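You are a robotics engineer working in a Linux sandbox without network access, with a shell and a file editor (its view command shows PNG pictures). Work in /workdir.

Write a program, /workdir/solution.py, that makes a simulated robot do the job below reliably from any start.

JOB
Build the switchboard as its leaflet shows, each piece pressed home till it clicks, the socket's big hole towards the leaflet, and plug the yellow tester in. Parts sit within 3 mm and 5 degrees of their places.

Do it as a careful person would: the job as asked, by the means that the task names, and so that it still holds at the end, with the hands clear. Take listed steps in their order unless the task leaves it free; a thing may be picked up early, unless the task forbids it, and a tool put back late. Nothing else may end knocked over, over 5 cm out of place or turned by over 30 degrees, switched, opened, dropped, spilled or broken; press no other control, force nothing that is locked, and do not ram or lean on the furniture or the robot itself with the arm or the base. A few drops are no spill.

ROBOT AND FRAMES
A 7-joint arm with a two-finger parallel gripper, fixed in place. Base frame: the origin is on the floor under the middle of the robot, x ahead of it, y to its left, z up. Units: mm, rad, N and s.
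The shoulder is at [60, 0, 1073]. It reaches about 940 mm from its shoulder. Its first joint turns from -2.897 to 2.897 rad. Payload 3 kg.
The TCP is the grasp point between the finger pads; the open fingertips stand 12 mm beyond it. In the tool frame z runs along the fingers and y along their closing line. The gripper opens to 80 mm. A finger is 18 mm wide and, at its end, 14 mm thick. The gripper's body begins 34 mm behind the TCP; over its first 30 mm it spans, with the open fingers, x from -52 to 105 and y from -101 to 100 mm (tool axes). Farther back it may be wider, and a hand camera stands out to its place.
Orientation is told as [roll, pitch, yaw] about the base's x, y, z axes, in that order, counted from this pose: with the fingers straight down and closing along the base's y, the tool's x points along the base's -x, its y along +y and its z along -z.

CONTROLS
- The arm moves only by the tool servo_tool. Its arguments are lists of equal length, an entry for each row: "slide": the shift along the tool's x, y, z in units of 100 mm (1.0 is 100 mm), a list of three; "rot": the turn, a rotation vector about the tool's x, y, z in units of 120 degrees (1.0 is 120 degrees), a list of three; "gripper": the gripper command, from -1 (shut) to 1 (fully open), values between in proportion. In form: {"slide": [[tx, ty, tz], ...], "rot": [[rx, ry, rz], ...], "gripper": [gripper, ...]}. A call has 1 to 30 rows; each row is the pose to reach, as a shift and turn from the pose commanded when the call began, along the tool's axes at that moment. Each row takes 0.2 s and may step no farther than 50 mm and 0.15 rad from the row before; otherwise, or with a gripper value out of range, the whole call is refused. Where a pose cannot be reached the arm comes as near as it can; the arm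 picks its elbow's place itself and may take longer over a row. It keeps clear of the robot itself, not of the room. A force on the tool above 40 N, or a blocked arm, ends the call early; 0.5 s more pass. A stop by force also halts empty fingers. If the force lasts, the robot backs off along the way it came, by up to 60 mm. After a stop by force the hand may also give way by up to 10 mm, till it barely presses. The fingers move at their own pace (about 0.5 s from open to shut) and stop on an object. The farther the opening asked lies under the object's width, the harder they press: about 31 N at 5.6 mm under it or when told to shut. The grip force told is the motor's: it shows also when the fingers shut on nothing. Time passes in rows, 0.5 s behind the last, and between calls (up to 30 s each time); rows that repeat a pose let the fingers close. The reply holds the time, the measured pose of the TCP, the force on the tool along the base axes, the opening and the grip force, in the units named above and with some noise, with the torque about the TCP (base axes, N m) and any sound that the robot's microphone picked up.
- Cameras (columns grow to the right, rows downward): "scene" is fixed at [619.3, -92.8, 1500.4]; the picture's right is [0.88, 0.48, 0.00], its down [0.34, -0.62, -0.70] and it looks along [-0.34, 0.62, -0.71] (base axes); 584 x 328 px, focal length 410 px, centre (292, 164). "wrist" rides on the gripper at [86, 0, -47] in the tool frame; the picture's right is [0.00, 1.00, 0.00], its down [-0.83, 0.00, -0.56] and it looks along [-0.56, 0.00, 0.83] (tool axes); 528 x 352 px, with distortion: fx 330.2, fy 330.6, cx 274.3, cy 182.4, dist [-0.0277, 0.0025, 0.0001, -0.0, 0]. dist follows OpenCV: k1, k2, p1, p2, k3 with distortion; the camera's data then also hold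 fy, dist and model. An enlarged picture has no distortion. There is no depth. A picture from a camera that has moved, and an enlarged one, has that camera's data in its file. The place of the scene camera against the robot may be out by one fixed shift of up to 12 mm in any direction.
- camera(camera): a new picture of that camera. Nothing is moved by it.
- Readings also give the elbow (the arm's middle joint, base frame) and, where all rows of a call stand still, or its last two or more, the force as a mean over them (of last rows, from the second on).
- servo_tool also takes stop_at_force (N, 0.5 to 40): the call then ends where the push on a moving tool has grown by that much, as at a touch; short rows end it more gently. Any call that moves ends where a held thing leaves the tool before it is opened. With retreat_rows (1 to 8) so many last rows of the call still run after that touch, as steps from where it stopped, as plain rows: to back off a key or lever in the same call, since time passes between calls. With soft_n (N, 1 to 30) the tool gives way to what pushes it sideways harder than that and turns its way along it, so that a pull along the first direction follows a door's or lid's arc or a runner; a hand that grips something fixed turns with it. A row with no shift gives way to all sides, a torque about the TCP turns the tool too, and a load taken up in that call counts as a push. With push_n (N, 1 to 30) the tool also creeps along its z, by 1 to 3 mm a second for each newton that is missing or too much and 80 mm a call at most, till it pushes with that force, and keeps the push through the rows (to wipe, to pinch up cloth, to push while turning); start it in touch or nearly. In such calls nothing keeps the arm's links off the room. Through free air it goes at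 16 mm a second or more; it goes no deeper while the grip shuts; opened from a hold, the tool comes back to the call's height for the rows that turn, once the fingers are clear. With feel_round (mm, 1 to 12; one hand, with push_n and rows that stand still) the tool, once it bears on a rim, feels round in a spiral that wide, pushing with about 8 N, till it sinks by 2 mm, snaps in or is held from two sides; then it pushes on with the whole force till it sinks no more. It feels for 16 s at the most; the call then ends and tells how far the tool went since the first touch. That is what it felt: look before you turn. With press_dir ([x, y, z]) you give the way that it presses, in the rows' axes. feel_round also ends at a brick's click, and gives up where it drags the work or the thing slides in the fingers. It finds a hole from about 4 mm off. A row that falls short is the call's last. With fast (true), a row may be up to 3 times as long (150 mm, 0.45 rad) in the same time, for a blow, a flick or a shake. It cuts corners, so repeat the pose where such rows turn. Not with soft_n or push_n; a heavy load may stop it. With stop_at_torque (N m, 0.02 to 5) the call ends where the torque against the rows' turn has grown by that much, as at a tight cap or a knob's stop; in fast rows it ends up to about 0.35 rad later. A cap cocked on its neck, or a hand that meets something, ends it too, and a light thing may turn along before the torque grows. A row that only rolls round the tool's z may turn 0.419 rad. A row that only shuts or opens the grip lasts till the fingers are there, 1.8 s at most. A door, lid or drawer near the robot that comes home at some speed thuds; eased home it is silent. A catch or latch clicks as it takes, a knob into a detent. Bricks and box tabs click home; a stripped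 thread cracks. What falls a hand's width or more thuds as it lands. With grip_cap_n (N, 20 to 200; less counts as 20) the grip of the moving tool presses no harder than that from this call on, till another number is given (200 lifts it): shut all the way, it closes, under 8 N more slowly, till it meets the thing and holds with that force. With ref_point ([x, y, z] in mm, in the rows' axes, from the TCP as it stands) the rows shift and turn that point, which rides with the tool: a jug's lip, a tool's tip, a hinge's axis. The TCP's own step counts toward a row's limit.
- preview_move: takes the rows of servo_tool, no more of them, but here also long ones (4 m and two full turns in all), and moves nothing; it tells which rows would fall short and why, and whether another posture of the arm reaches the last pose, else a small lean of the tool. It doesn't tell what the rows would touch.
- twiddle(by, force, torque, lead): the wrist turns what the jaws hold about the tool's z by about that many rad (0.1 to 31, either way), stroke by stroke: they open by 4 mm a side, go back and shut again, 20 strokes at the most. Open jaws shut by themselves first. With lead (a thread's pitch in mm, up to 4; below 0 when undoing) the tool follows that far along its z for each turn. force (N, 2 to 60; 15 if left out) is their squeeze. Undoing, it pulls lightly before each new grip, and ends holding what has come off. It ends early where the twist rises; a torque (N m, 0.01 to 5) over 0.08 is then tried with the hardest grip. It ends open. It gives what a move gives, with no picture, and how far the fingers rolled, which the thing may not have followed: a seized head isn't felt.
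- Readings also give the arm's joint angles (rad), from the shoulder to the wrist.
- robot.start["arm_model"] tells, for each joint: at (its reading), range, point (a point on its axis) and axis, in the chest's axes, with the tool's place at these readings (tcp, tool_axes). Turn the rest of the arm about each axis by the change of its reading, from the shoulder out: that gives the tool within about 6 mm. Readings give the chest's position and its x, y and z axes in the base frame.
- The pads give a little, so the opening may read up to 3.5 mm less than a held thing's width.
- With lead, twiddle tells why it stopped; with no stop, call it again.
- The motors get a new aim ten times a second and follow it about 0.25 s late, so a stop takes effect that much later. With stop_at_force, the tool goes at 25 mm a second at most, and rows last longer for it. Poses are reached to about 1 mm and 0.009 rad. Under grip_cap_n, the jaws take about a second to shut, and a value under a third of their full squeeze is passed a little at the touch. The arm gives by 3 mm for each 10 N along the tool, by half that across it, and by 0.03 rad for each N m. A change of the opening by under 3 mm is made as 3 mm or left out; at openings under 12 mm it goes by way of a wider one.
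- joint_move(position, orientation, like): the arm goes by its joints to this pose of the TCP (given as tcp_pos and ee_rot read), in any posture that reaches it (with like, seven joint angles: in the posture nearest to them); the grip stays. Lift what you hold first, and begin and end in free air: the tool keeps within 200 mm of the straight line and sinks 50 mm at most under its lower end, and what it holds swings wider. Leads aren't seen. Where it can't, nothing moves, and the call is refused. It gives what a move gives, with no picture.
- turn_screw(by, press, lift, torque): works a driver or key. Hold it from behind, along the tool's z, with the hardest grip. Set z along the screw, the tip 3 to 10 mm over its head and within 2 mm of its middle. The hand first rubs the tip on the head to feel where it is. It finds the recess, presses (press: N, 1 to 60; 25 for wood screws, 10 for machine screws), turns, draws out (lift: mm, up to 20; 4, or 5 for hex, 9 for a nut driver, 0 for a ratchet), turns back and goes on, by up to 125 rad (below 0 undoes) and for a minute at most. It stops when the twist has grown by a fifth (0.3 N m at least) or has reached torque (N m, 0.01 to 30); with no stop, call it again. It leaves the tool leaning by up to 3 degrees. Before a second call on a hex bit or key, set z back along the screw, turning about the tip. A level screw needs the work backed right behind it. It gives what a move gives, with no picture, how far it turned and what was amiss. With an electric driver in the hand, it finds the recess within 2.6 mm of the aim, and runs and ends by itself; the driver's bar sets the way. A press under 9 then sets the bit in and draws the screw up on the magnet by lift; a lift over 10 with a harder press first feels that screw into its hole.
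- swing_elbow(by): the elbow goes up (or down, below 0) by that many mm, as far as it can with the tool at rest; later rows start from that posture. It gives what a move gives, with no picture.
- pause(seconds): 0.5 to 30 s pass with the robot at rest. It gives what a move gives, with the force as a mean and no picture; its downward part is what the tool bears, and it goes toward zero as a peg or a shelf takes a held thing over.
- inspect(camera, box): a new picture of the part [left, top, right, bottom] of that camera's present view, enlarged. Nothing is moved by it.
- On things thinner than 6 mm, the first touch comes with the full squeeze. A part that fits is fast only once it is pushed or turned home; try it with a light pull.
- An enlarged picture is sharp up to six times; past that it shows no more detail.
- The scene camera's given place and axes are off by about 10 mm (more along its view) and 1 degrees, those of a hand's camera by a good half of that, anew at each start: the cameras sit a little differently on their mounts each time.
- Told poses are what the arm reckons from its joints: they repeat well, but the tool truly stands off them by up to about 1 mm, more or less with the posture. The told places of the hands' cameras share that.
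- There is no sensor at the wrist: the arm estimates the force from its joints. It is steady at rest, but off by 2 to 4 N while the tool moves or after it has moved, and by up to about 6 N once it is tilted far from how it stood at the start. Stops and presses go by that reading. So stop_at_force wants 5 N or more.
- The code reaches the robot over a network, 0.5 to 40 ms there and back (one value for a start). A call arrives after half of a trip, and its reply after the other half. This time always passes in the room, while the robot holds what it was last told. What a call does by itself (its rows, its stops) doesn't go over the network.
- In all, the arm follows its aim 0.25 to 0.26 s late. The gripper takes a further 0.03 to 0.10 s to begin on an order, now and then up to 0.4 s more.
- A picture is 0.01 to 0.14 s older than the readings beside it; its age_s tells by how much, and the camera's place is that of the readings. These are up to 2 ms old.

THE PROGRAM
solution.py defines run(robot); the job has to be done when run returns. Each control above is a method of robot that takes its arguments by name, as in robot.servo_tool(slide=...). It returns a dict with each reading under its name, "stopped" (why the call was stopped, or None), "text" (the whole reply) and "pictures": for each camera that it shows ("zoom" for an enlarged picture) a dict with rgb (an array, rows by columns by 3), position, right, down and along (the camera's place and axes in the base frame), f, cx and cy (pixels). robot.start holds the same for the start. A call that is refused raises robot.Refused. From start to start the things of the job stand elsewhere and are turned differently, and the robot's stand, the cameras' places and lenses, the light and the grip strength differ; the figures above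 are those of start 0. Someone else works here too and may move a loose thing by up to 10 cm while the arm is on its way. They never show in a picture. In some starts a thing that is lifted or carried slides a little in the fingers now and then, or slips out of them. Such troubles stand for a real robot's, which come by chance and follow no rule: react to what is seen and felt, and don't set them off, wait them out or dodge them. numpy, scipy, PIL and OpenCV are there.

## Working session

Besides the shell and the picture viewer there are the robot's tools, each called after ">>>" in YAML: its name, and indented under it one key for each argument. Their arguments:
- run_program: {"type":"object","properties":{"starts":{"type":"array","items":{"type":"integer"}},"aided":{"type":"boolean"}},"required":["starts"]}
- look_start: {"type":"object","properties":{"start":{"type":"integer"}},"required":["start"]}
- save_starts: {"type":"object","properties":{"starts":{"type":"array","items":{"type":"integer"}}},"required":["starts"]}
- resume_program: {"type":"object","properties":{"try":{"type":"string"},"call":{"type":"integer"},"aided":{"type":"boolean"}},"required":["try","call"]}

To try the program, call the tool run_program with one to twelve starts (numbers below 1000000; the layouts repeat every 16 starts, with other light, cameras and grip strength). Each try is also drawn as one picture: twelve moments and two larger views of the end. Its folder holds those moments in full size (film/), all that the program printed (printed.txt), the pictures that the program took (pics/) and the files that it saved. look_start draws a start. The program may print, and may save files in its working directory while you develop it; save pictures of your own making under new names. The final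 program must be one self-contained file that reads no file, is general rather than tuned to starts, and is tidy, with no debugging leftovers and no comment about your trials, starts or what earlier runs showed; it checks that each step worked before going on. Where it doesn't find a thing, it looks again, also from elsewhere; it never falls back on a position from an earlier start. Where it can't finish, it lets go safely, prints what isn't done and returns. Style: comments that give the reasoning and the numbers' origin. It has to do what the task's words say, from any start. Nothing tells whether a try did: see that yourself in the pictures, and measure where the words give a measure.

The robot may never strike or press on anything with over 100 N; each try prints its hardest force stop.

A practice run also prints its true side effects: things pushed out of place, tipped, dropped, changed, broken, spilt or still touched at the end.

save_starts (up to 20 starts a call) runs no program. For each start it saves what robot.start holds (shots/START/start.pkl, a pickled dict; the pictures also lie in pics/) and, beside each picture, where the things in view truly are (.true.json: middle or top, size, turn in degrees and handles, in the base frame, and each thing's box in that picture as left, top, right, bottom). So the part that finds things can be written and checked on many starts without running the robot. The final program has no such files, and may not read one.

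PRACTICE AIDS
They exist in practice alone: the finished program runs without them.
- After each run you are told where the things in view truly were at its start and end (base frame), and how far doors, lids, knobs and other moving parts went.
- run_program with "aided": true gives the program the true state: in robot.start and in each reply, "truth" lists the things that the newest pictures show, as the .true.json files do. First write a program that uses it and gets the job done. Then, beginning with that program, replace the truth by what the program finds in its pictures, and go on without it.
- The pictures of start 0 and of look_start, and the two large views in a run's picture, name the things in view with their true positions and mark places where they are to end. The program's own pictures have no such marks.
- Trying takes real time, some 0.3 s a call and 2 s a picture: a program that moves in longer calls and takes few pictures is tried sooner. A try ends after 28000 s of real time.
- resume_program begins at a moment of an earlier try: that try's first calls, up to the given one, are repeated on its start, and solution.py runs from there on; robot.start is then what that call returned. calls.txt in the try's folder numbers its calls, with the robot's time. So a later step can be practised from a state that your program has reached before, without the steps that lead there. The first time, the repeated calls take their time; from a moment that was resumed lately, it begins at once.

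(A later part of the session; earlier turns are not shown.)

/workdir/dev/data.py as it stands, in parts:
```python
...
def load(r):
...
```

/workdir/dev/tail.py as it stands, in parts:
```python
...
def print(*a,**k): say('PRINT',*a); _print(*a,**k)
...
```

```bash
cd /workdir; grep -h "peak MB" runs/018_*/verbose.txt; cat runs/018_start33/verbose.txt | cut -c1-170
```

```text
764 p155 peak MB 494 cpu 526
824 p97 peak MB 467 cpu 190
668 p74 peak MB 465 cpu 114
847 p96 peak MB 467 cpu 221
947 p118 peak MB 473 cpu 214
655 p68 peak MB 466 cpu 96
44 p11  examine tester [ 78. -83.  21.] tilt 89 0.4mm 1.6d
44 p11 MAP missing []
44 p11 --- state
44 p11 PICK grid [-227.    3.   15.] tilt 0 x w48 l0 d5 o52
49 p12  confirm 1.1mm 0.8d sup 0.88 share 0.87 
56 p12  w 47.0
56 p12 MOUNT
59 p12  STOPPED the held thing left the tool; the commanded pose is now the measured one
59 p12 PRINT Looking again: a move was stopped: the held thing left the tool; the commanded pose is now the measured one
59 p12 BACKOUT
92 p21  examine tester [ 78. -83.  22.] tilt 90 1.7mm 6.9d
92 p21 MAP missing ['grid']
92 p21 --- state
92 p21 PRINT Looking again: the grid is not to be seen
92 p21 BACKOUT
130 p30  examine LOST grid
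147 p33  examine tester [ 79. -83.  21.] tilt 89 2.2mm 157.2d
147 p33 MAP missing ['grid']
147 p33 --- state
147 p33 PRINT Looking again: the grid is not to be seen
147 p33 BACKOUT
180 p42  examine LOST grid
194 p45  examine tester [ 78. -83.  22.] tilt 90 1.5mm 1.9d
194 p45 MAP missing ['grid']
194 p45 --- state
194 p45 PRINT Looking again: the grid is not to be seen
194 p45 BACKOUT
224 p54  examine grid [-33.  -0.  57.] tilt 6 22.7mm 179.8d
238 p57  examine tester [ 79. -83.  21.] tilt 89 1.3mm 4.3d
238 p57 MAP missing []
238 p57 --- state
238 p57 PICK grid [-33.  -0.  57.] tilt 6 x w48 l-7 d5 o52
242 p58  confirm 0.9mm 0.3d sup 0.71 share 0.78 
249 p58  w 47.0
249 p58 MOUNT
259 p59  inhand [ 0.4  0.  -0.2] [ 0.2 -0.3 -0.1] sup 0.89 [-1.  -0.  -0.2] 0.60
265 p59  press ['soft_n'] [ 1.3  0.1 -1. ] z 12.4 clicks 0
267 p59 PRESS grid
281 p59  press [] [ 1.5  0.3 -0.3] z 18.4 clicks 0
282 p59 --- state
282 p59 PICK first light switch [  64. -202.   11.] tilt 83 y w42 l-26 d13 o56
290 p60  confirm 1.6mm 3.1d sup 0.75 share 0.80 
297 p60  w 40.9
297 p60 LAY [ 109. -184.    2.]
302 p61  inhand [-0.3 -0.   0.2] [ 0.3 -0.1 -0.2] sup 0.71
308 p61 --- state
308 p61 PICK first light switch [ 108. -184.   18.] tilt 0 y w45 l0 d6.5 o59
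315 p62  confirm 2.3mm 0.2d sup 0.67 share 0.82 
322 p62  w 43.8
322 p62 MOUNT
330 p63  inhand [0.5 0.  1.6] [-0.3 -0.4  0.2] sup 0.64 [0.1 0.1 0.6] 0.83
334 p63  feel short [ 0.2 -0.2 21.7] STOP
336 p63  press ['feel_round'] [ -2.2   0.8 -23.3] z 20.0 clicks 0
338 p63 PRESS first light switch
344 p63  feel short [0.3 0.3 5.3] STOP
346 p63  press [] [ 1.1  0.3 -0.7] z 30.4 clicks 0
347 p63 PRINT Looking again: the first light switch does not go home
347 p63 BACKOUT
381 p72  examine tester [ 78. -83.  22.] tilt 90 2.0mm 4.8d
381 p72 MAP missing ['first light switch']
381 p72 --- state
381 p72 PRINT Looking again: the first light switch is not to be seen
381 p72 BACKOUT
416 p81  examine tester [ 78. -83.  22.] tilt 90 4.4mm 153.2d
424 p84  examine first light switch [ 68. -15.  43.] tilt 116 28.0mm 178.6d
424 p84 MAP missing []
424 p84 --- state
434 p87  examine pilot lamp [ 32. -95.  11.] tilt 85 1.1mm 1.2d
434 p87 --- state
434 p87 SHOVE pilot lamp [ 32. -95.  11.] tilt 85 top [-13. -15.   0.]
455 p90  examine pilot lamp [  16. -111.   11.] tilt 86 11.6mm 179.9d
455 p90 --- state
455 p90 PICK tester [ 78. -83.  22.] tilt 90 z w49 l0 d14 o63
459 p91  confirm 0.5mm 1.9d sup 0.75 share 0.78 
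466 p91  w 47.8
466 p91 LAY [ 108. -122.   21.]
469 p92  inhand [ 0.2 -0.   0.7] [ 0.4  0.  -1.3] sup 0.74
473 p92  feel short [ 0.  -0.   2.8] STOP
475 p92 --- state
475 p92 PICK pilot lamp [  16. -111.   11.] tilt 86 y w45 l-14 d6.5 o59
479 p93  confirm 1.1mm 0.7d sup 0.85 share 0.93 
486 p93  w 43.8
486 p93 LAY [ 162. -217.    2.]
493 p94  inhand [-0.2 -0.   0.4] [-0.   0.   0.1] sup 0.72
499 p94 --- state
499 p94 PICK socket [-11.  80.  14.] tilt 1 y w45 l7 d16 o59
506 p95  confirm 1.7mm 1.5d sup 0.96 share 0.63 
513 p95  w 44.7
513 p95 LAY [-105. -215.    0.]
518 p96  inhand [-0.6 -0.1  0.9] [-1.  -2.6 -0.8] sup 0.84
522 p96  feel short [ 0.3 -0.2  2.2] STOP
524 p96 --- state
537 p99  examine tester [ 121. -137.   22.] tilt 90 20.1mm 51.9d
537 p99 --- state
537 p99 PRINT Looking again: there is no way to take the first light switch
537 p99 BACKOUT
571 p108  examine tester [ 121. -138.   22.] tilt 90 0.2mm 0.7d
579 p111  examine first light switch [-125.    2.   45.] tilt 91 19.1mm 29.1d
579 p111 MAP missing []
579 p111 --- state
579 p111 PICK first light switch [-125.    2.   45.] tilt 91 y w42 l20 d6.5 o56
582 p112  confirm 0.9mm 2.5d sup 0.38 share 0.61 
587 p112  feel short [0.4 0.3 8.3] STOP
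587 p112  w 55.7
587 p112 PRINT Looking again: the hand met something on the way to the first light switch
587 p112 BACKOUT
624 p121  examine tester [ 121. -137.   22.] tilt 91 6.7mm 22.1d
638 p124  examine circuit breaker [   8. -247.   10.] tilt 86 2.2mm 10.1d
638 p124 MAP missing ['first light switch']
638 p124 --- state
638 p124 PRINT Looking again: the first light switch is not to be seen
638 p124 BACKOUT
674 p133  examine tester [ 121. -138.   22.] tilt 89 0.6mm 0.7d
674 p133 MAP missing ['first light switch']
674 p133 --- state
674 p133 PRINT Looking again: the first light switch is not to be seen
674 p133 BACKOUT
707 p142  examine tester [ 121. -138.   22.] tilt 90 0.5mm 0.5d
715 p145  examine first light switch [-125.   19.   45.] tilt 91 25.3mm 162.4d
715 p145 MAP missing []
715 p145 --- state
715 p145 PICK first light switch [-125.   19.   45.] tilt 91 y w42 l0 d6.5 o56
720 p146  confirm 2.2mm 1.6d sup 0.55 share 0.52 
725 p146  feel short [ 0.1 -0.3  7.2] STOP
725 p146  w 55.7
725 p146 PRINT Looking again: the hand met something on the way to the first light switch
725 p146 BACKOUT
763 p155  examine tester [ 121. -137.   22.] tilt 90 1.6mm 1.2d
763 p155 MAP missing ['first light switch']
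763 p155 --- state
763 p155 PRINT Looking again: the first light switch is not to be seen
763 p155 BACKOUT
764 p155 PRINT Not done: first light switch, second light switch, bell button, circuit breaker, pilot lamp, power switch, socket, cover, tester
764 p155 peak MB 494 cpu 526
```

View /workdir/runs/018_start33/film.png

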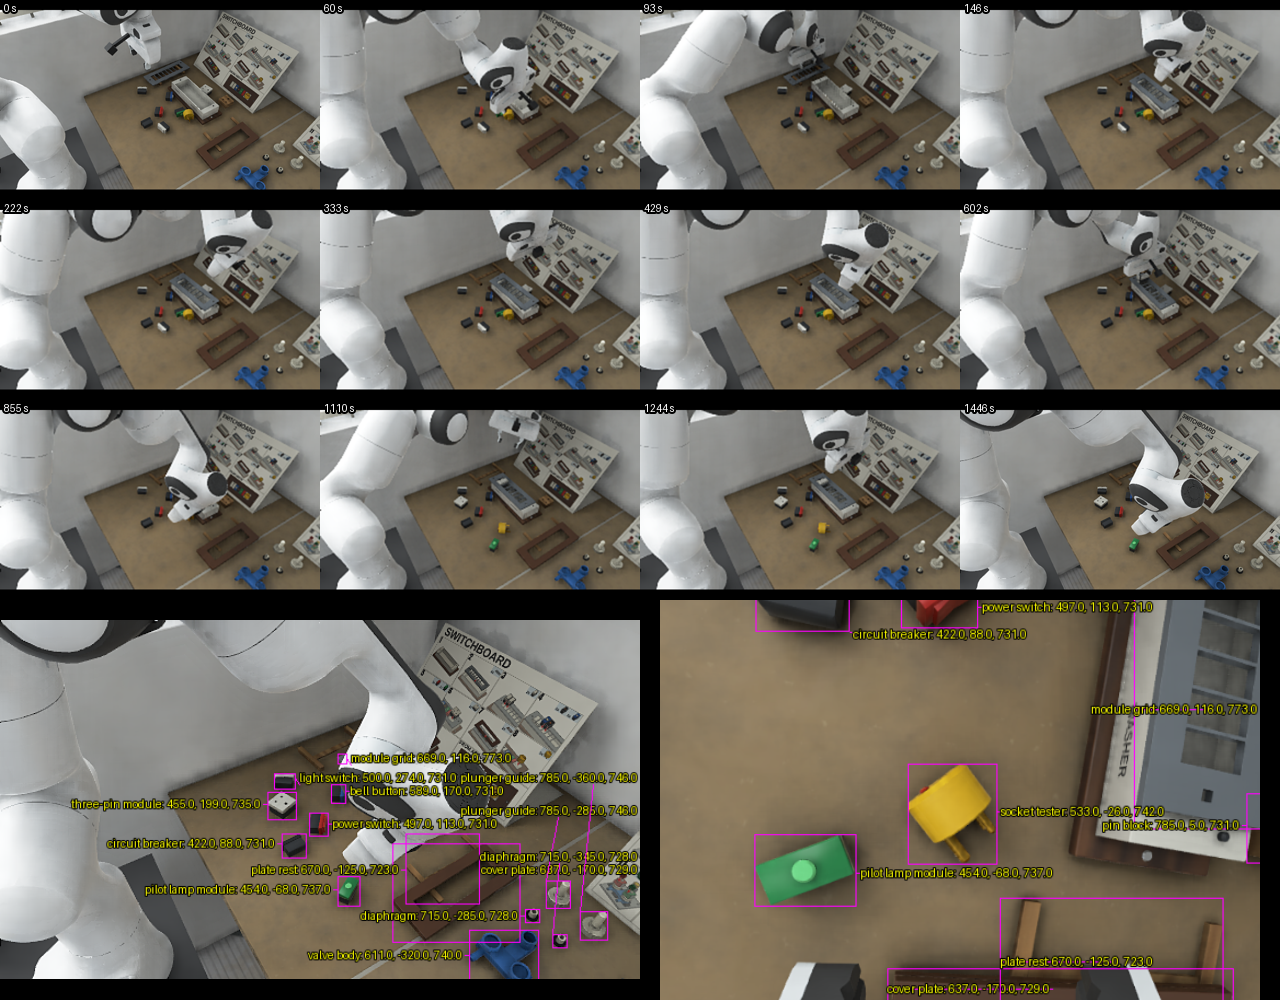

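```bash
cd /workdir; cat dev/ov.py; python dev/ov.py runs/018_start33 c2 54 58 59 63
```

```text
import sys,glob,cv2,numpy as np
fs=sorted(glob.glob(sys.argv[1]+'/ov_*.jpg')); a=sys.argv[2:]
cols=4; w=440
if a and a[0].startswith('c'): cols=int(a[0][1:]); w=min(528,1760//cols); a=a[1:]
if a: fs=[f for f in fs if any((int(x.split('-')[0])<=int(f[-7:-4])<=int(x.split('-')[-1])) for x in a)]
ims=[cv2.putText(cv2.resize(cv2.imread(f),(w,w*2//3),interpolation=cv2.INTER_AREA),f[-7:-4],(w-36,14),0,0.5,(0,255,255),1) for f in fs]
while len(ims)%cols: ims.append(np.zeros_like(ims[0]))
cv2.imwrite('/tmp/a.png',np.vstack([np.hstack(ims[k:k+cols]) for k in range(0,len(ims),cols)]))
```

View /tmp/a.png

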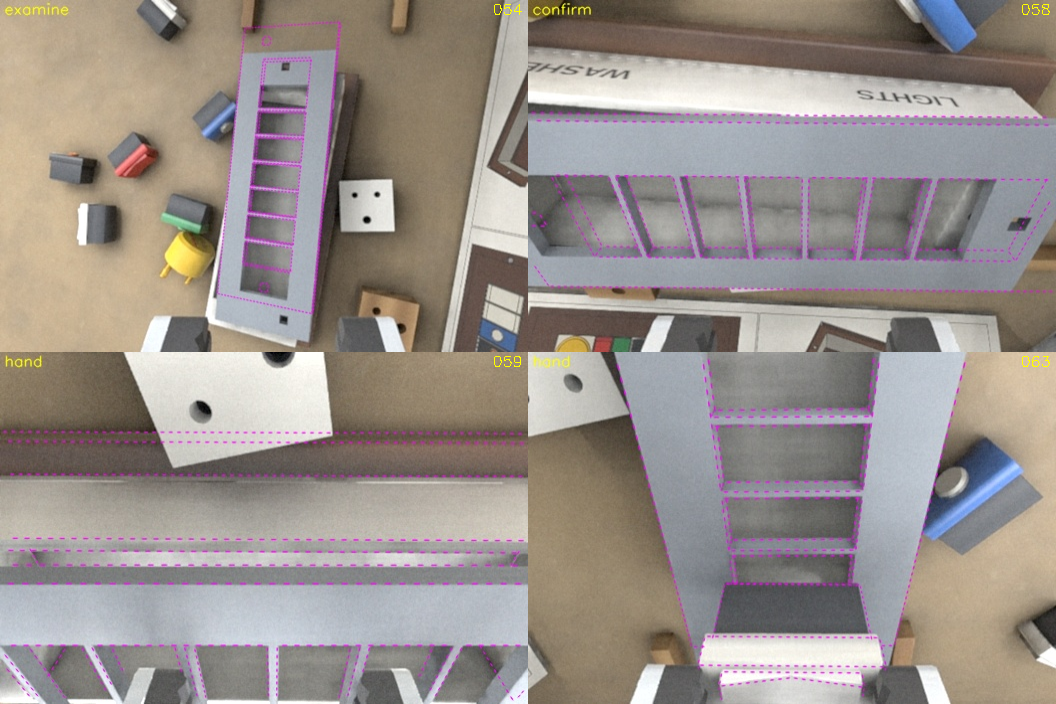

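```bash
cd /workdir; for s in 34 36 37 39 40; do echo "=== $s"; grep -B9 -A7 "Looking again" runs/018_start$s/verbose.txt | cut -c1-150 | grep -v "^--$"; done
```

```text
=== 34
424 p43  feel short [-0.3  0.5 12.1] STOP
425 p43  HEARD  snap
425 p43  STOPPED stopped in row 8: it sank and bears again, or is held from two sides; the commanded pose is now the measured one
426 p43  press ['feel_round'] [  0.1  -0.1 -11.6] z 18.9 clicks 6
428 p43 --- state
428 p43 PICK power switch [ 102. -194.   10.] tilt 84 y w45 l-14 d16 o59
434 p44  confirm 1.3mm 2.1d sup 0.78 share 0.91 
441 p44  w 44.4
441 p44 LAY [ -19. -184.    2.]
441 p44 PRINT Looking again: there is no free way for the arm
441 p44 BACKOUT
478 p53  examine tester [  75. -123.   21.] tilt 90 0.7mm 2.8d
478 p53 MAP missing []
478 p53 --- state
478 p53 PICK power switch [-103. -210.   16.] tilt 2 y w45 l0 d6.5 o59
484 p54  confirm 1.5mm 1.5d sup 0.74 share 0.89 
491 p54  w 44.0
499 p55  inhand [ 3.2  0.  -3.4] [ 0.3  0.9 -0.2] sup 0.68 [-0.1  0.2 -0.1] 0.82
503 p55  feel short [-0.7 -0.6 32.7] STOP
504 p55  HEARD  snap
504 p55  STOPPED stopped in row 8: it sank and bears again, or is held from two sides; the commanded pose is now the measured one
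505 p55  press ['feel_round'] [ -0.1  -2.6 -29.5] z 19.1 clicks 7
507 p55 --- state
507 p55 PICK socket [ 17. 117.  15.] tilt 1 y w45 l7 d6.5 o59
511 p56  confirm 0.3mm 1.0d sup 0.91 share 0.88 
516 p56  w 59.2
516 p56 PRINT Looking again: the hand met something on the way to the socket
516 p56 BACKOUT
549 p65  examine tester [  75. -123.   21.] tilt 90 0.7mm 1.4d
549 p65 MAP missing []
549 p65 --- state
549 p65 PICK socket [ 17. 117.  14.] tilt 1 y w45 l0 d6.5 o59
554 p66  confirm 1.4mm 0.9d sup 0.94 share 0.78 
561 p66  w 44.5
569 p67  inhand [-0.   0.   0.1] [0.4 0.2 0.1] sup 0.85 [-0.8  0.3 -0.1] 0.74
574 p67  HEARD  snap
575 p67  press ['soft_n'] [-0.2 -0.4 -1.2] z 20.6 clicks 8
577 p67 --- state
577 p67 PICK cover [ 203. -147.    8.] tilt 1 y w22 l-7 d5.5 o28
582 p68  confirm 0.9mm 1.9d sup 0.81 share 0.76 
589 p68  STOPPED stopped in row 5: the held thing left the tool; the commanded pose is now the measured one
589 p68  feel short [ -0.2  -1.1 -10.9] STOP
589 p68  w 12.6
589 p68 PRINT Looking again: the cover is caught, or has slipped
589 p68 BACKOUT
622 p77  examine tester [  76. -123.   21.] tilt 90 0.5mm 0.5d
622 p77 MAP missing []
622 p77 --- state
622 p77 PICK cover [ 203. -147.    9.] tilt 1 y w22 l0 d5.5 o28
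629 p78  confirm 1.5mm 0.8d sup 0.77 share 0.74 
636 p78  w 21.8
=== 36
101 p18 LAY [ -64. -258.   10.]
107 p19  inhand [0.  0.  0.1] [ 0.2  0.1 -0.1] sup 0.54
111 p19  feel short [-0.  -0.2  2.2] STOP
113 p19 --- state
113 p19 PICK first light switch [ -75. -245.   11.] tilt 86 y w45 l-14 d19 o59
117 p20  confirm 1.1mm 0.2d sup 0.77 share -0.07 
121 p20  w 44.3
121 p20 LAY [ -77. -248.    2.]
127 p21  inhand [-14.6  -0.  -16.8] [ -0.6 -21.9   0.5] sup 0.86
127 p21 PRINT Looking again: the first light switch has turned too far in the fingers
127 p21 BACKOUT
167 p30  examine tester [82. 95. 26.] tilt 0 0.3mm 2.2d
167 p30 MAP missing []
167 p30 --- state
167 p30 PICK first light switch [-151. -283.   19.] tilt 0 y w45 l0 d6.5 o59
174 p31  confirm 1.1mm 0.6d sup 0.71 share 0.81 
181 p31  w 44.0
=== 37
356 p35  feel short [-0.2  0.2  7.7] STOP
357 p35  HEARD  snap
358 p35  press ['soft_n'] [ 0.3  0.5 -6.8] z 20.4 clicks 6
360 p35 --- state
360 p35 PICK power switch [  86. -171.   11.] tilt 84 y w45 l-14 d19 o59
364 p36  confirm 1.5mm 1.9d sup 0.78 share 0.92 
371 p36  w 44.5
371 p36 LAY [  72. -184.    2.]
377 p37  inhand [-14.5  -0.  -16.7] [  0.7 -23.   -0.6] sup 0.84
377 p37 PRINT Looking again: the power switch has turned too far in the fingers
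377 p37 BACKOUT
414 p46  examine tester [82. 75. 26.] tilt 6 1.4mm 1.6d
428 p49  examine power switch [  21. -232.   18.] tilt 2 6.6mm 12.3d
428 p49 MAP missing []
428 p49 --- state
428 p49 PICK power switch [  21. -232.   18.] tilt 2 y w45 l0 d6.5 o59
436 p50  confirm 1.7mm 1.5d sup 0.79 share 0.90 
613 p65  inhand [ 3.3 -0.1 -1.5] [ -0.6  -1.3 -12.3] sup 0.63 [0.3 0.1 0.4] 0.62
617 p65  feel short [ 0.5 -0.9 27.1] STOP
619 p65  press ['feel_round'] [ 2.6  2.1 -0.8] z 59.9 clicks 9
624 p66  inhand [ 0.2 -0.   0.6] [-0.5 -0.2  1.2] sup 0.52 [ 0.5 -0.2  0.6] 0.61
628 p66  feel short [ 0.1 -0.3 25.8] STOP
630 p66  press ['feel_round'] [-2.5  1.8 -0.5] z 59.7 clicks 9
635 p67  inhand [-0.1 -0.   0.6] [ 0.3 -0.3  1.2] sup 0.55 [ 0.7 -0.2  0.6] 0.59
639 p67  feel short [-0.7 -0.3 24.8] STOP
641 p67  press ['feel_round'] [-2.9  2.  -0.4] z 59.4 clicks 9
642 p67 PRINT Looking again: the tester does not go in
642 p67 BACKOUT
649 p67  feel short [-0.4  0.6  4.5] STOP
685 p76  examine tester [ 145. -112.   25.] tilt 179 1.3mm 0.8d
685 p76 MAP missing []
685 p76 --- state
685 p76 PICK tester [ 145. -112.   25.] tilt 179 y w42 l-20 d10 o56
690 p77  confirm 1.6mm 0.6d sup 0.66 share 0.91 
746 p83  press ['feel_round'] [ 2.7  2.9 -5.3] z 48.4 clicks 9
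751 p84  inhand [ 0.1 -0.   0.3] [-0.1 -0.2 -0. ] sup 0.77 [-0.2 -0.5  0.5] 0.31
755 p84  feel short [-0.8  1.5 17.5] STOP
756 p84  STOPPED stopped in row 8: it sank and bears again, or is held from two sides; the commanded pose is now the measured one
757 p84  press ['feel_round'] [ 2.4  0.4 -0.2] z 49.1 clicks 9
762 p85  inhand [ 0.1 -0.   0.5] [ 0.2 -0.3  0.1] sup 0.71 [ 0.2 -0.8  0.7] 0.37
766 p85  feel short [-0.7  1.2 16.8] STOP
767 p85  STOPPED stopped in row 8: it sank and bears again, or is held from two sides; the commanded pose is now the measured one
768 p85  press ['feel_round'] [ 1.5  1.9 -0.3] z 49.0 clicks 9
769 p85 PRINT Looking again: the tester does not go in
769 p85 BACKOUT
773 p85  feel short [-0.4 -0.4  5.3] STOP
807 p94  examine tester [ 128. -187.   22.] tilt 89 1.4mm 5.2d
807 p94 MAP missing []
807 p94 --- state
807 p94 PICK tester [ 128. -187.   22.] tilt 89 y w42 l46 d14 o56
811 p95  confirm 1.1mm 2.1d sup 0.63 share 0.94 
=== 39
72 p16  inhand [ 10.7  -0.  -11.7] [-0.  23.2 -0.3] sup 0.72 [ 0.6 -0.5  0.5] 0.49
76 p16  feel short [ 0.5  1.3 13.1] STOP
78 p16  press ['feel_round'] [ 0.8  1.4 -2.5] z 16.5 clicks 0
83 p17  inhand [ 0.3 -0.   0. ] [-0.7 -0.1  0.1] sup 0.90 [ 1.4  1.1 -0.2] 0.73
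87 p17  feel short [-0.2 -0.1 11.3] STOP
89 p17  press ['feel_round'] [ 0.6 -1.2 -1.3] z 15.1 clicks 0
94 p18  inhand [-0.7  0.  -0.2] [0.9 0.2 0.3] sup 0.90 [ 1.   0.7 -0. ] 0.77
98 p18  feel short [ 0.7  1.2 10.1] STOP
100 p18  press ['feel_round'] [ 2.4 -1.  -2.2] z 13.0 clicks 0
101 p18 PRINT Looking again: the grid does not go in
101 p18 BACKOUT
107 p18  feel short [-0.3 -0.2  8.6] STOP
143 p27  examine grid [-120. -217.   16.] tilt 18 1.1mm 0.3d
157 p30  examine tester [ 155. -105.   22.] tilt 90 1.1mm 10.3d
157 p30 MAP missing []
157 p30 --- state
157 p30 PICK grid [-120. -217.   16.] tilt 18 x w48 l14 d5 o52
276 p39 LAY [-105. -198.   10.]
281 p40  inhand [ 3.5  0.  -3. ] [ 0.4 -4.7  0.8] sup 0.57
285 p40  feel short [ 0.5 -0.2  5. ] STOP
287 p40 --- state
287 p40 PICK second light switch [-105. -215.   11.] tilt 86 y w45 l-14 d19 o59
290 p41  confirm 3.7mm 0.9d sup 0.73 share 0.77 
297 p41  w 44.4
297 p41 LAY [ -76. -242.    2.]
301 p42  inhand [-2.8 -0.   0.2] [ 0.1 -8.4  0.2] sup 0.65
301 p42 PRINT Looking again: the second light switch has turned too far in the fingers
301 p42 BACKOUT
306 p42  feel short [0.1 0.2 3.3] STOP
340 p51  examine tester [ 154. -105.   22.] tilt 90 5.0mm 149.2d
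340 p51 MAP missing []
340 p51 --- state
340 p51 PICK second light switch [-136. -220.   11.] tilt 83 y w45 l-14 d19 o59
344 p52  confirm 1.6mm 3.4d sup 0.74 share 0.79 
351 p52  w 44.4
351 p52 LAY [-136. -212.    2.]
359 p53  inhand [-0.2  0.  -0. ] [ 0.3 -0.   0.5] sup 0.64
359 p53 PRINT Looking again: the second light switch has turned too far in the fingers
359 p53 BACKOUT
362 p53  feel short [-0.1 -0.1  1.6] STOP
401 p62  examine tester [ 154. -105.   22.] tilt 90 2.0mm 11.6d
401 p62 MAP missing []
401 p62 --- state
401 p62 PICK second light switch [-135. -272.   17.] tilt 1 y w45 l0 d6.5 o59
405 p63  confirm 2.0mm 0.8d sup 0.69 share 0.84 
718 p89 --- state
718 p89 PICK cover [256. -42.  12.] tilt 1 y w22 l0 d5.5 o28
723 p90  confirm 1.0mm 0.8d sup 0.84 share 0.75 
730 p90  w 21.6
730 p90 MOUNT
739 p91  inhand [0.3 0.  0.4] [-0.9  0.2  0.4] sup 0.73 [0.4 0.7 0.6] 0.75
743 p91 PRESS cover
749 p91  feel short [ 0.6 -0.1  9.4] STOP
751 p91  press [] [ 0.3  0.  -0.1] z 32.9 clicks 8
752 p91 PRINT Looking again: the cover does not go home
752 p91 BACKOUT
786 p100  examine tester [ 155. -105.   22.] tilt 89 2.0mm 1.0d
786 p100 MAP missing []
786 p100 --- state
786 p100 PRESS cover
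793 p100  feel short [-0.1  0.2  9.9] STOP
795 p100  press [] [ 0.2  0.1 -0.2] z 32.7 clicks 8
796 p100 PRINT Looking again: the cover does not go home
796 p100 BACKOUT
836 p109  examine tester [ 155. -105.   22.] tilt 89 1.7mm 3.7d
836 p109 MAP missing []
836 p109 --- state
836 p109 PICK cover [-1.  1. 62.] tilt 7 y w22 l0 d3 o28
841 p110  confirm 0.8mm 1.0d sup 0.84 share 0.81 
848 p110  w 21.6
=== 40
461 p47  STOPPED stopped in row 8: it sank and bears again, or is held from two sides; the commanded pose is now the measured one
462 p47  press ['feel_round'] [  1.1  -1.6 -21.5] z 19.6 clicks 7
464 p47 --- state
464 p47 PICK socket [  59. -188.   15.] tilt 1 y w45 l0 d6.5 o59
468 p48  confirm 0.9mm 0.5d sup 0.92 share 0.87 
475 p48  w 44.5
475 p48 MOUNT
477 p48  HEARD  thud
477 p48  STOPPED the held thing left the tool; the commanded pose is now the measured one
477 p48 PRINT Looking again: a move was stopped: the held thing left the tool; the commanded pose is now the measured one
477 p48 BACKOUT
508 p57  examine tester [139.  76.  22.] tilt 89 1.1mm 0.4d
508 p57 MAP missing []
508 p57 --- state
508 p57 PICK socket [  62. -168.   14.] tilt 0 y w45 l0 d6.5 o59
511 p58  confirm 0.9mm 0.4d sup 0.88 share 0.86 
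518 p58  w 44.6
```

```bash
cd /workdir; python dev/ov.py runs/018_start36 c3 20-21; cp /tmp/a.png /tmp/a1.png;  python dev/ov.py runs/018_start37 c3 36-37 65; cp /tmp/a.png /tmp/a2.png; python dev/ov.py runs/018_start39 c3 16-18; cp /tmp/a.png /tmp/a3.png; python -c "
import cv2,numpy as np
cv2.imwrite('/tmp/a.png',np.vstack([cv2.imread('/tmp/a%d.png'%k) for k in (1,2,3)]))"; sed -n 511,517p runs/018_start34/calls.txt | cut -c1-260; grep -A12 "PICK grid" runs/018_start39/verbose.txt | head -30
```

```text
511 735.5 s inspect
512 738.1 s servo_tool
513 738.9 s servo_tool
514 739.6 s servo_tool
515 740.3 s servo_tool
516 742.2 s servo_tool
517 744.6 s servo_tool
52 p14 PICK grid [-206.   24.   15.] tilt 0 x w48 l0 d5 o52
57 p15  confirm 1.0mm 0.3d sup 0.90 share 0.86 
64 p15  w 46.8
64 p15 MOUNT
72 p16  inhand [ 10.7  -0.  -11.7] [-0.  23.2 -0.3] sup 0.72 [ 0.6 -0.5  0.5] 0.49
76 p16  feel short [ 0.5  1.3 13.1] STOP
78 p16  press ['feel_round'] [ 0.8  1.4 -2.5] z 16.5 clicks 0
83 p17  inhand [ 0.3 -0.   0. ] [-0.7 -0.1  0.1] sup 0.90 [ 1.4  1.1 -0.2] 0.73
87 p17  feel short [-0.2 -0.1 11.3] STOP
89 p17  press ['feel_round'] [ 0.6 -1.2 -1.3] z 15.1 clicks 0
94 p18  inhand [-0.7  0.  -0.2] [0.9 0.2 0.3] sup 0.90 [ 1.   0.7 -0. ] 0.77
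98 p18  feel short [ 0.7  1.2 10.1] STOP
100 p18  press ['feel_round'] [ 2.4 -1.  -2.2] z 13.0 clicks 0
--
157 p30 PICK grid [-120. -217.   16.] tilt 18 x w48 l14 d5 o52
161 p31  confirm 1.1mm 0.2d sup 0.90 share 0.89 
168 p31  w 46.8
168 p31 MOUNT
176 p32  inhand [ 0.3  0.  -0. ] [ 0.1 -0.5 -0.2] sup 0.83 [1.  0.3 0.1] 0.68
181 p32  HEARD  snap
182 p32  press ['soft_n'] [-0.5 -0.4 -1.2] z 14.5 clicks 1
184 p32 --- state
184 p32 PICK first light switch [-53. 131.   9.] tilt 84 z w34 l14 d13 o48
193 p33  confirm 1.9mm 1.2d sup 0.67 share 0.73 
200 p33  w 34.3
200 p33 LAY [-120. -224.   10.]
206 p34  inhand [-0.1 -0.   0. ] [ 0.7  0.2 -0.5] sup 0.72
```

View /tmp/a.png

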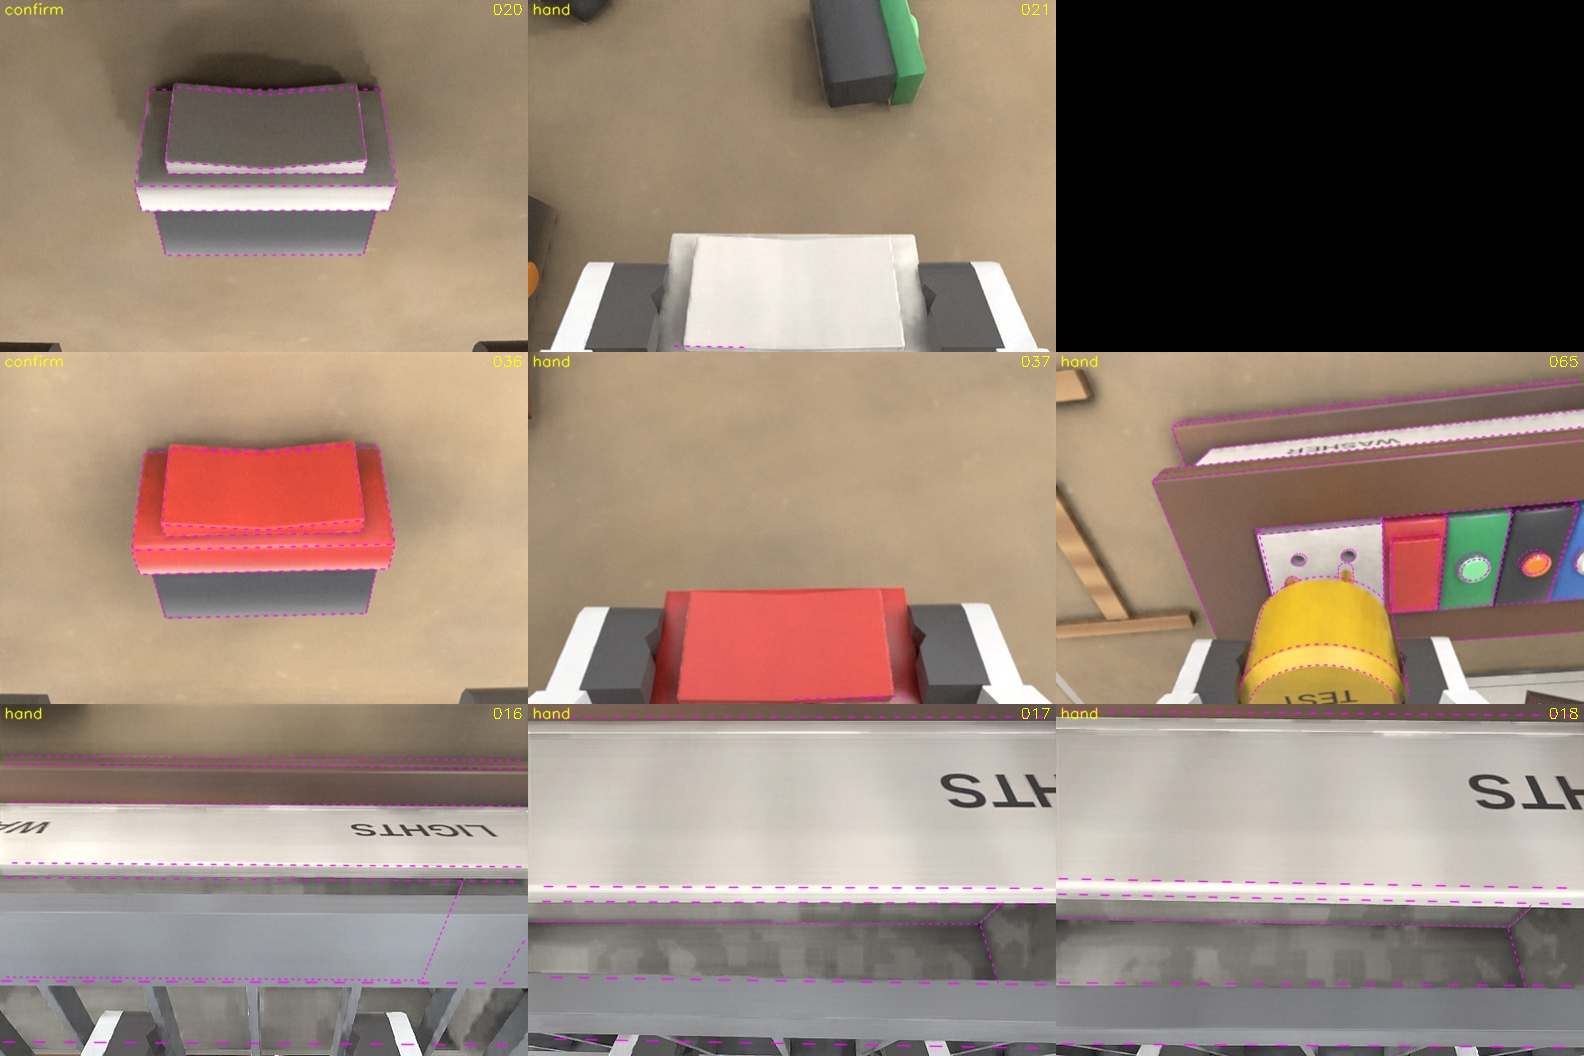

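```bash
cd /workdir; cat dev/t_hand.py; python -c "
import json
print(json.load(open('/workdir/shots/33/pics/000_scene.true.json'))[:2] if isinstance(json.load(open('/workdir/shots/33/pics/000_scene.true.json')),list) else list(json.load(open('/workdir/shots/33/pics/000_scene.true.json')).items())[:2])" | cut -c1-900; cat dev/truth.py | head -30
```

```text
from lib import *
import re
def cases(runs):
    for r in runs:
        L=runlog(r)
        for line in open(f'/workdir/runs/{r}/verbose.txt'):
            m=re.match(r'\d+ p(\d+)\s+inhand \[(.*?)\] \[(.*?)\] sup ([\d.]+)',line)
            if not m: continue
            k=int(m[1]); v=L[k]; e=v.e; shape=globals()[e['things'][0][0]]; T=e['things'][0][1]
            d=np.array(m[2].split(),float); w=np.radians(np.array(m[3].split(),float))
            H=inv(e['T'])@T; mid=apply(H,shape.middle)
            prior=e.get('prior',pose(mid-d,rotmat(-w))@pose(-mid)@H)
            yield r,k,v,shape,prior,d,w,float(m[4]),len(e['things'])>1
def delta(f,tool): s=f.strayed(); R=tool[:3,:3]; return np.r_[(s[:3]@R)[[0,2]],np.degrees(s[3:]@R)[1]].round(1)
if __name__=='__main__':
  for r,k,v,shape,prior,d,w,sup,mount in cases(sys.argv[1:]):
    tool=v.e['T']; out=[]
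    for sl,tw in ((0.5,0.005),(1,0.015),(6,0.3)):
        f=Fit(shape,tool@prior,(sl,0.15,sl,.03,tw,.03),tool[:3,:3]); fit_edges([f],[v],(3,1.5,1,0.6)); out.append(f'{delta(f,tool)} {f.support:.2f}')
    print(r[-4:],k,v.e['things'][0][0][:3],'M' if mount else 'L',*out,'| was',np.degrees(w[1]).round(1),sup)
[('time_s', 0.0), ('things', [{'name': 'module grid', 'centre': [673.0, 321.0, 737.0], 'size': [238.0, 84.0, 6.0], 'yaw': 4.0, 'tilt': 0, 'foot_top_z': [734.0, 740.0], 'box': [262, 91, 347, 139]}, {'name': 'light switch', 'centre': [468.0, 31.0, 731.0], 'size': [22.0, 45.0, 35.0], 'yaw': 10.0, 'tilt': 86, 'foot_top_z': [719.0, 743.0], 'box': [287, 203, 310, 226]}, {'name': 'light switch', 'centre': [500.0, 274.0, 731.0], 'size': [22.0, 45.0, 35.0], 'yaw': -126.0, 'tilt': 86, 'foot_top_z': [719.0, 743.0], 'box': [250, 140, 269, 154]}, {'name': 'bell button', 'centre': [589.0, 170.0, 731.0], 'size': [22.0, 45.0, 34.0], 'yaw': 141.0, 'tilt': 86, 'foot_top_z': [719.0, 743.0], 'box': [302, 149, 316, 167]}, {'name': 'circuit breaker', 'centre': [422.0, 88.0, 731.0], 'size': [22.0, 45.0, 34.0], 'yaw': -88.0, 'tilt': 86, 'foot_top_z': [719.0, 743.0], 'box': [257, 195, 279, 217]}, {'name': 'pilot
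import json,glob
def things(s):
    out=[];seen=set()
    for f in sorted(glob.glob(f'/workdir/shots/{s}/pics/*.true.json')):
        for t in json.load(open(f))['things']:
            k=(t['name'],tuple(t.get('centre',t.get('top',[0]))))
            if k not in seen: seen.add(k); out.append(t)
    return out
def all_things(L):
    out=[];seen=set()
    for s in range(L%16,56,16):
        for t in things(s):
            k=(t['name'],tuple(t.get('centre',t.get('top',[0]))))
            if k not in seen: seen.add(k); out.append(t)
    return out
```

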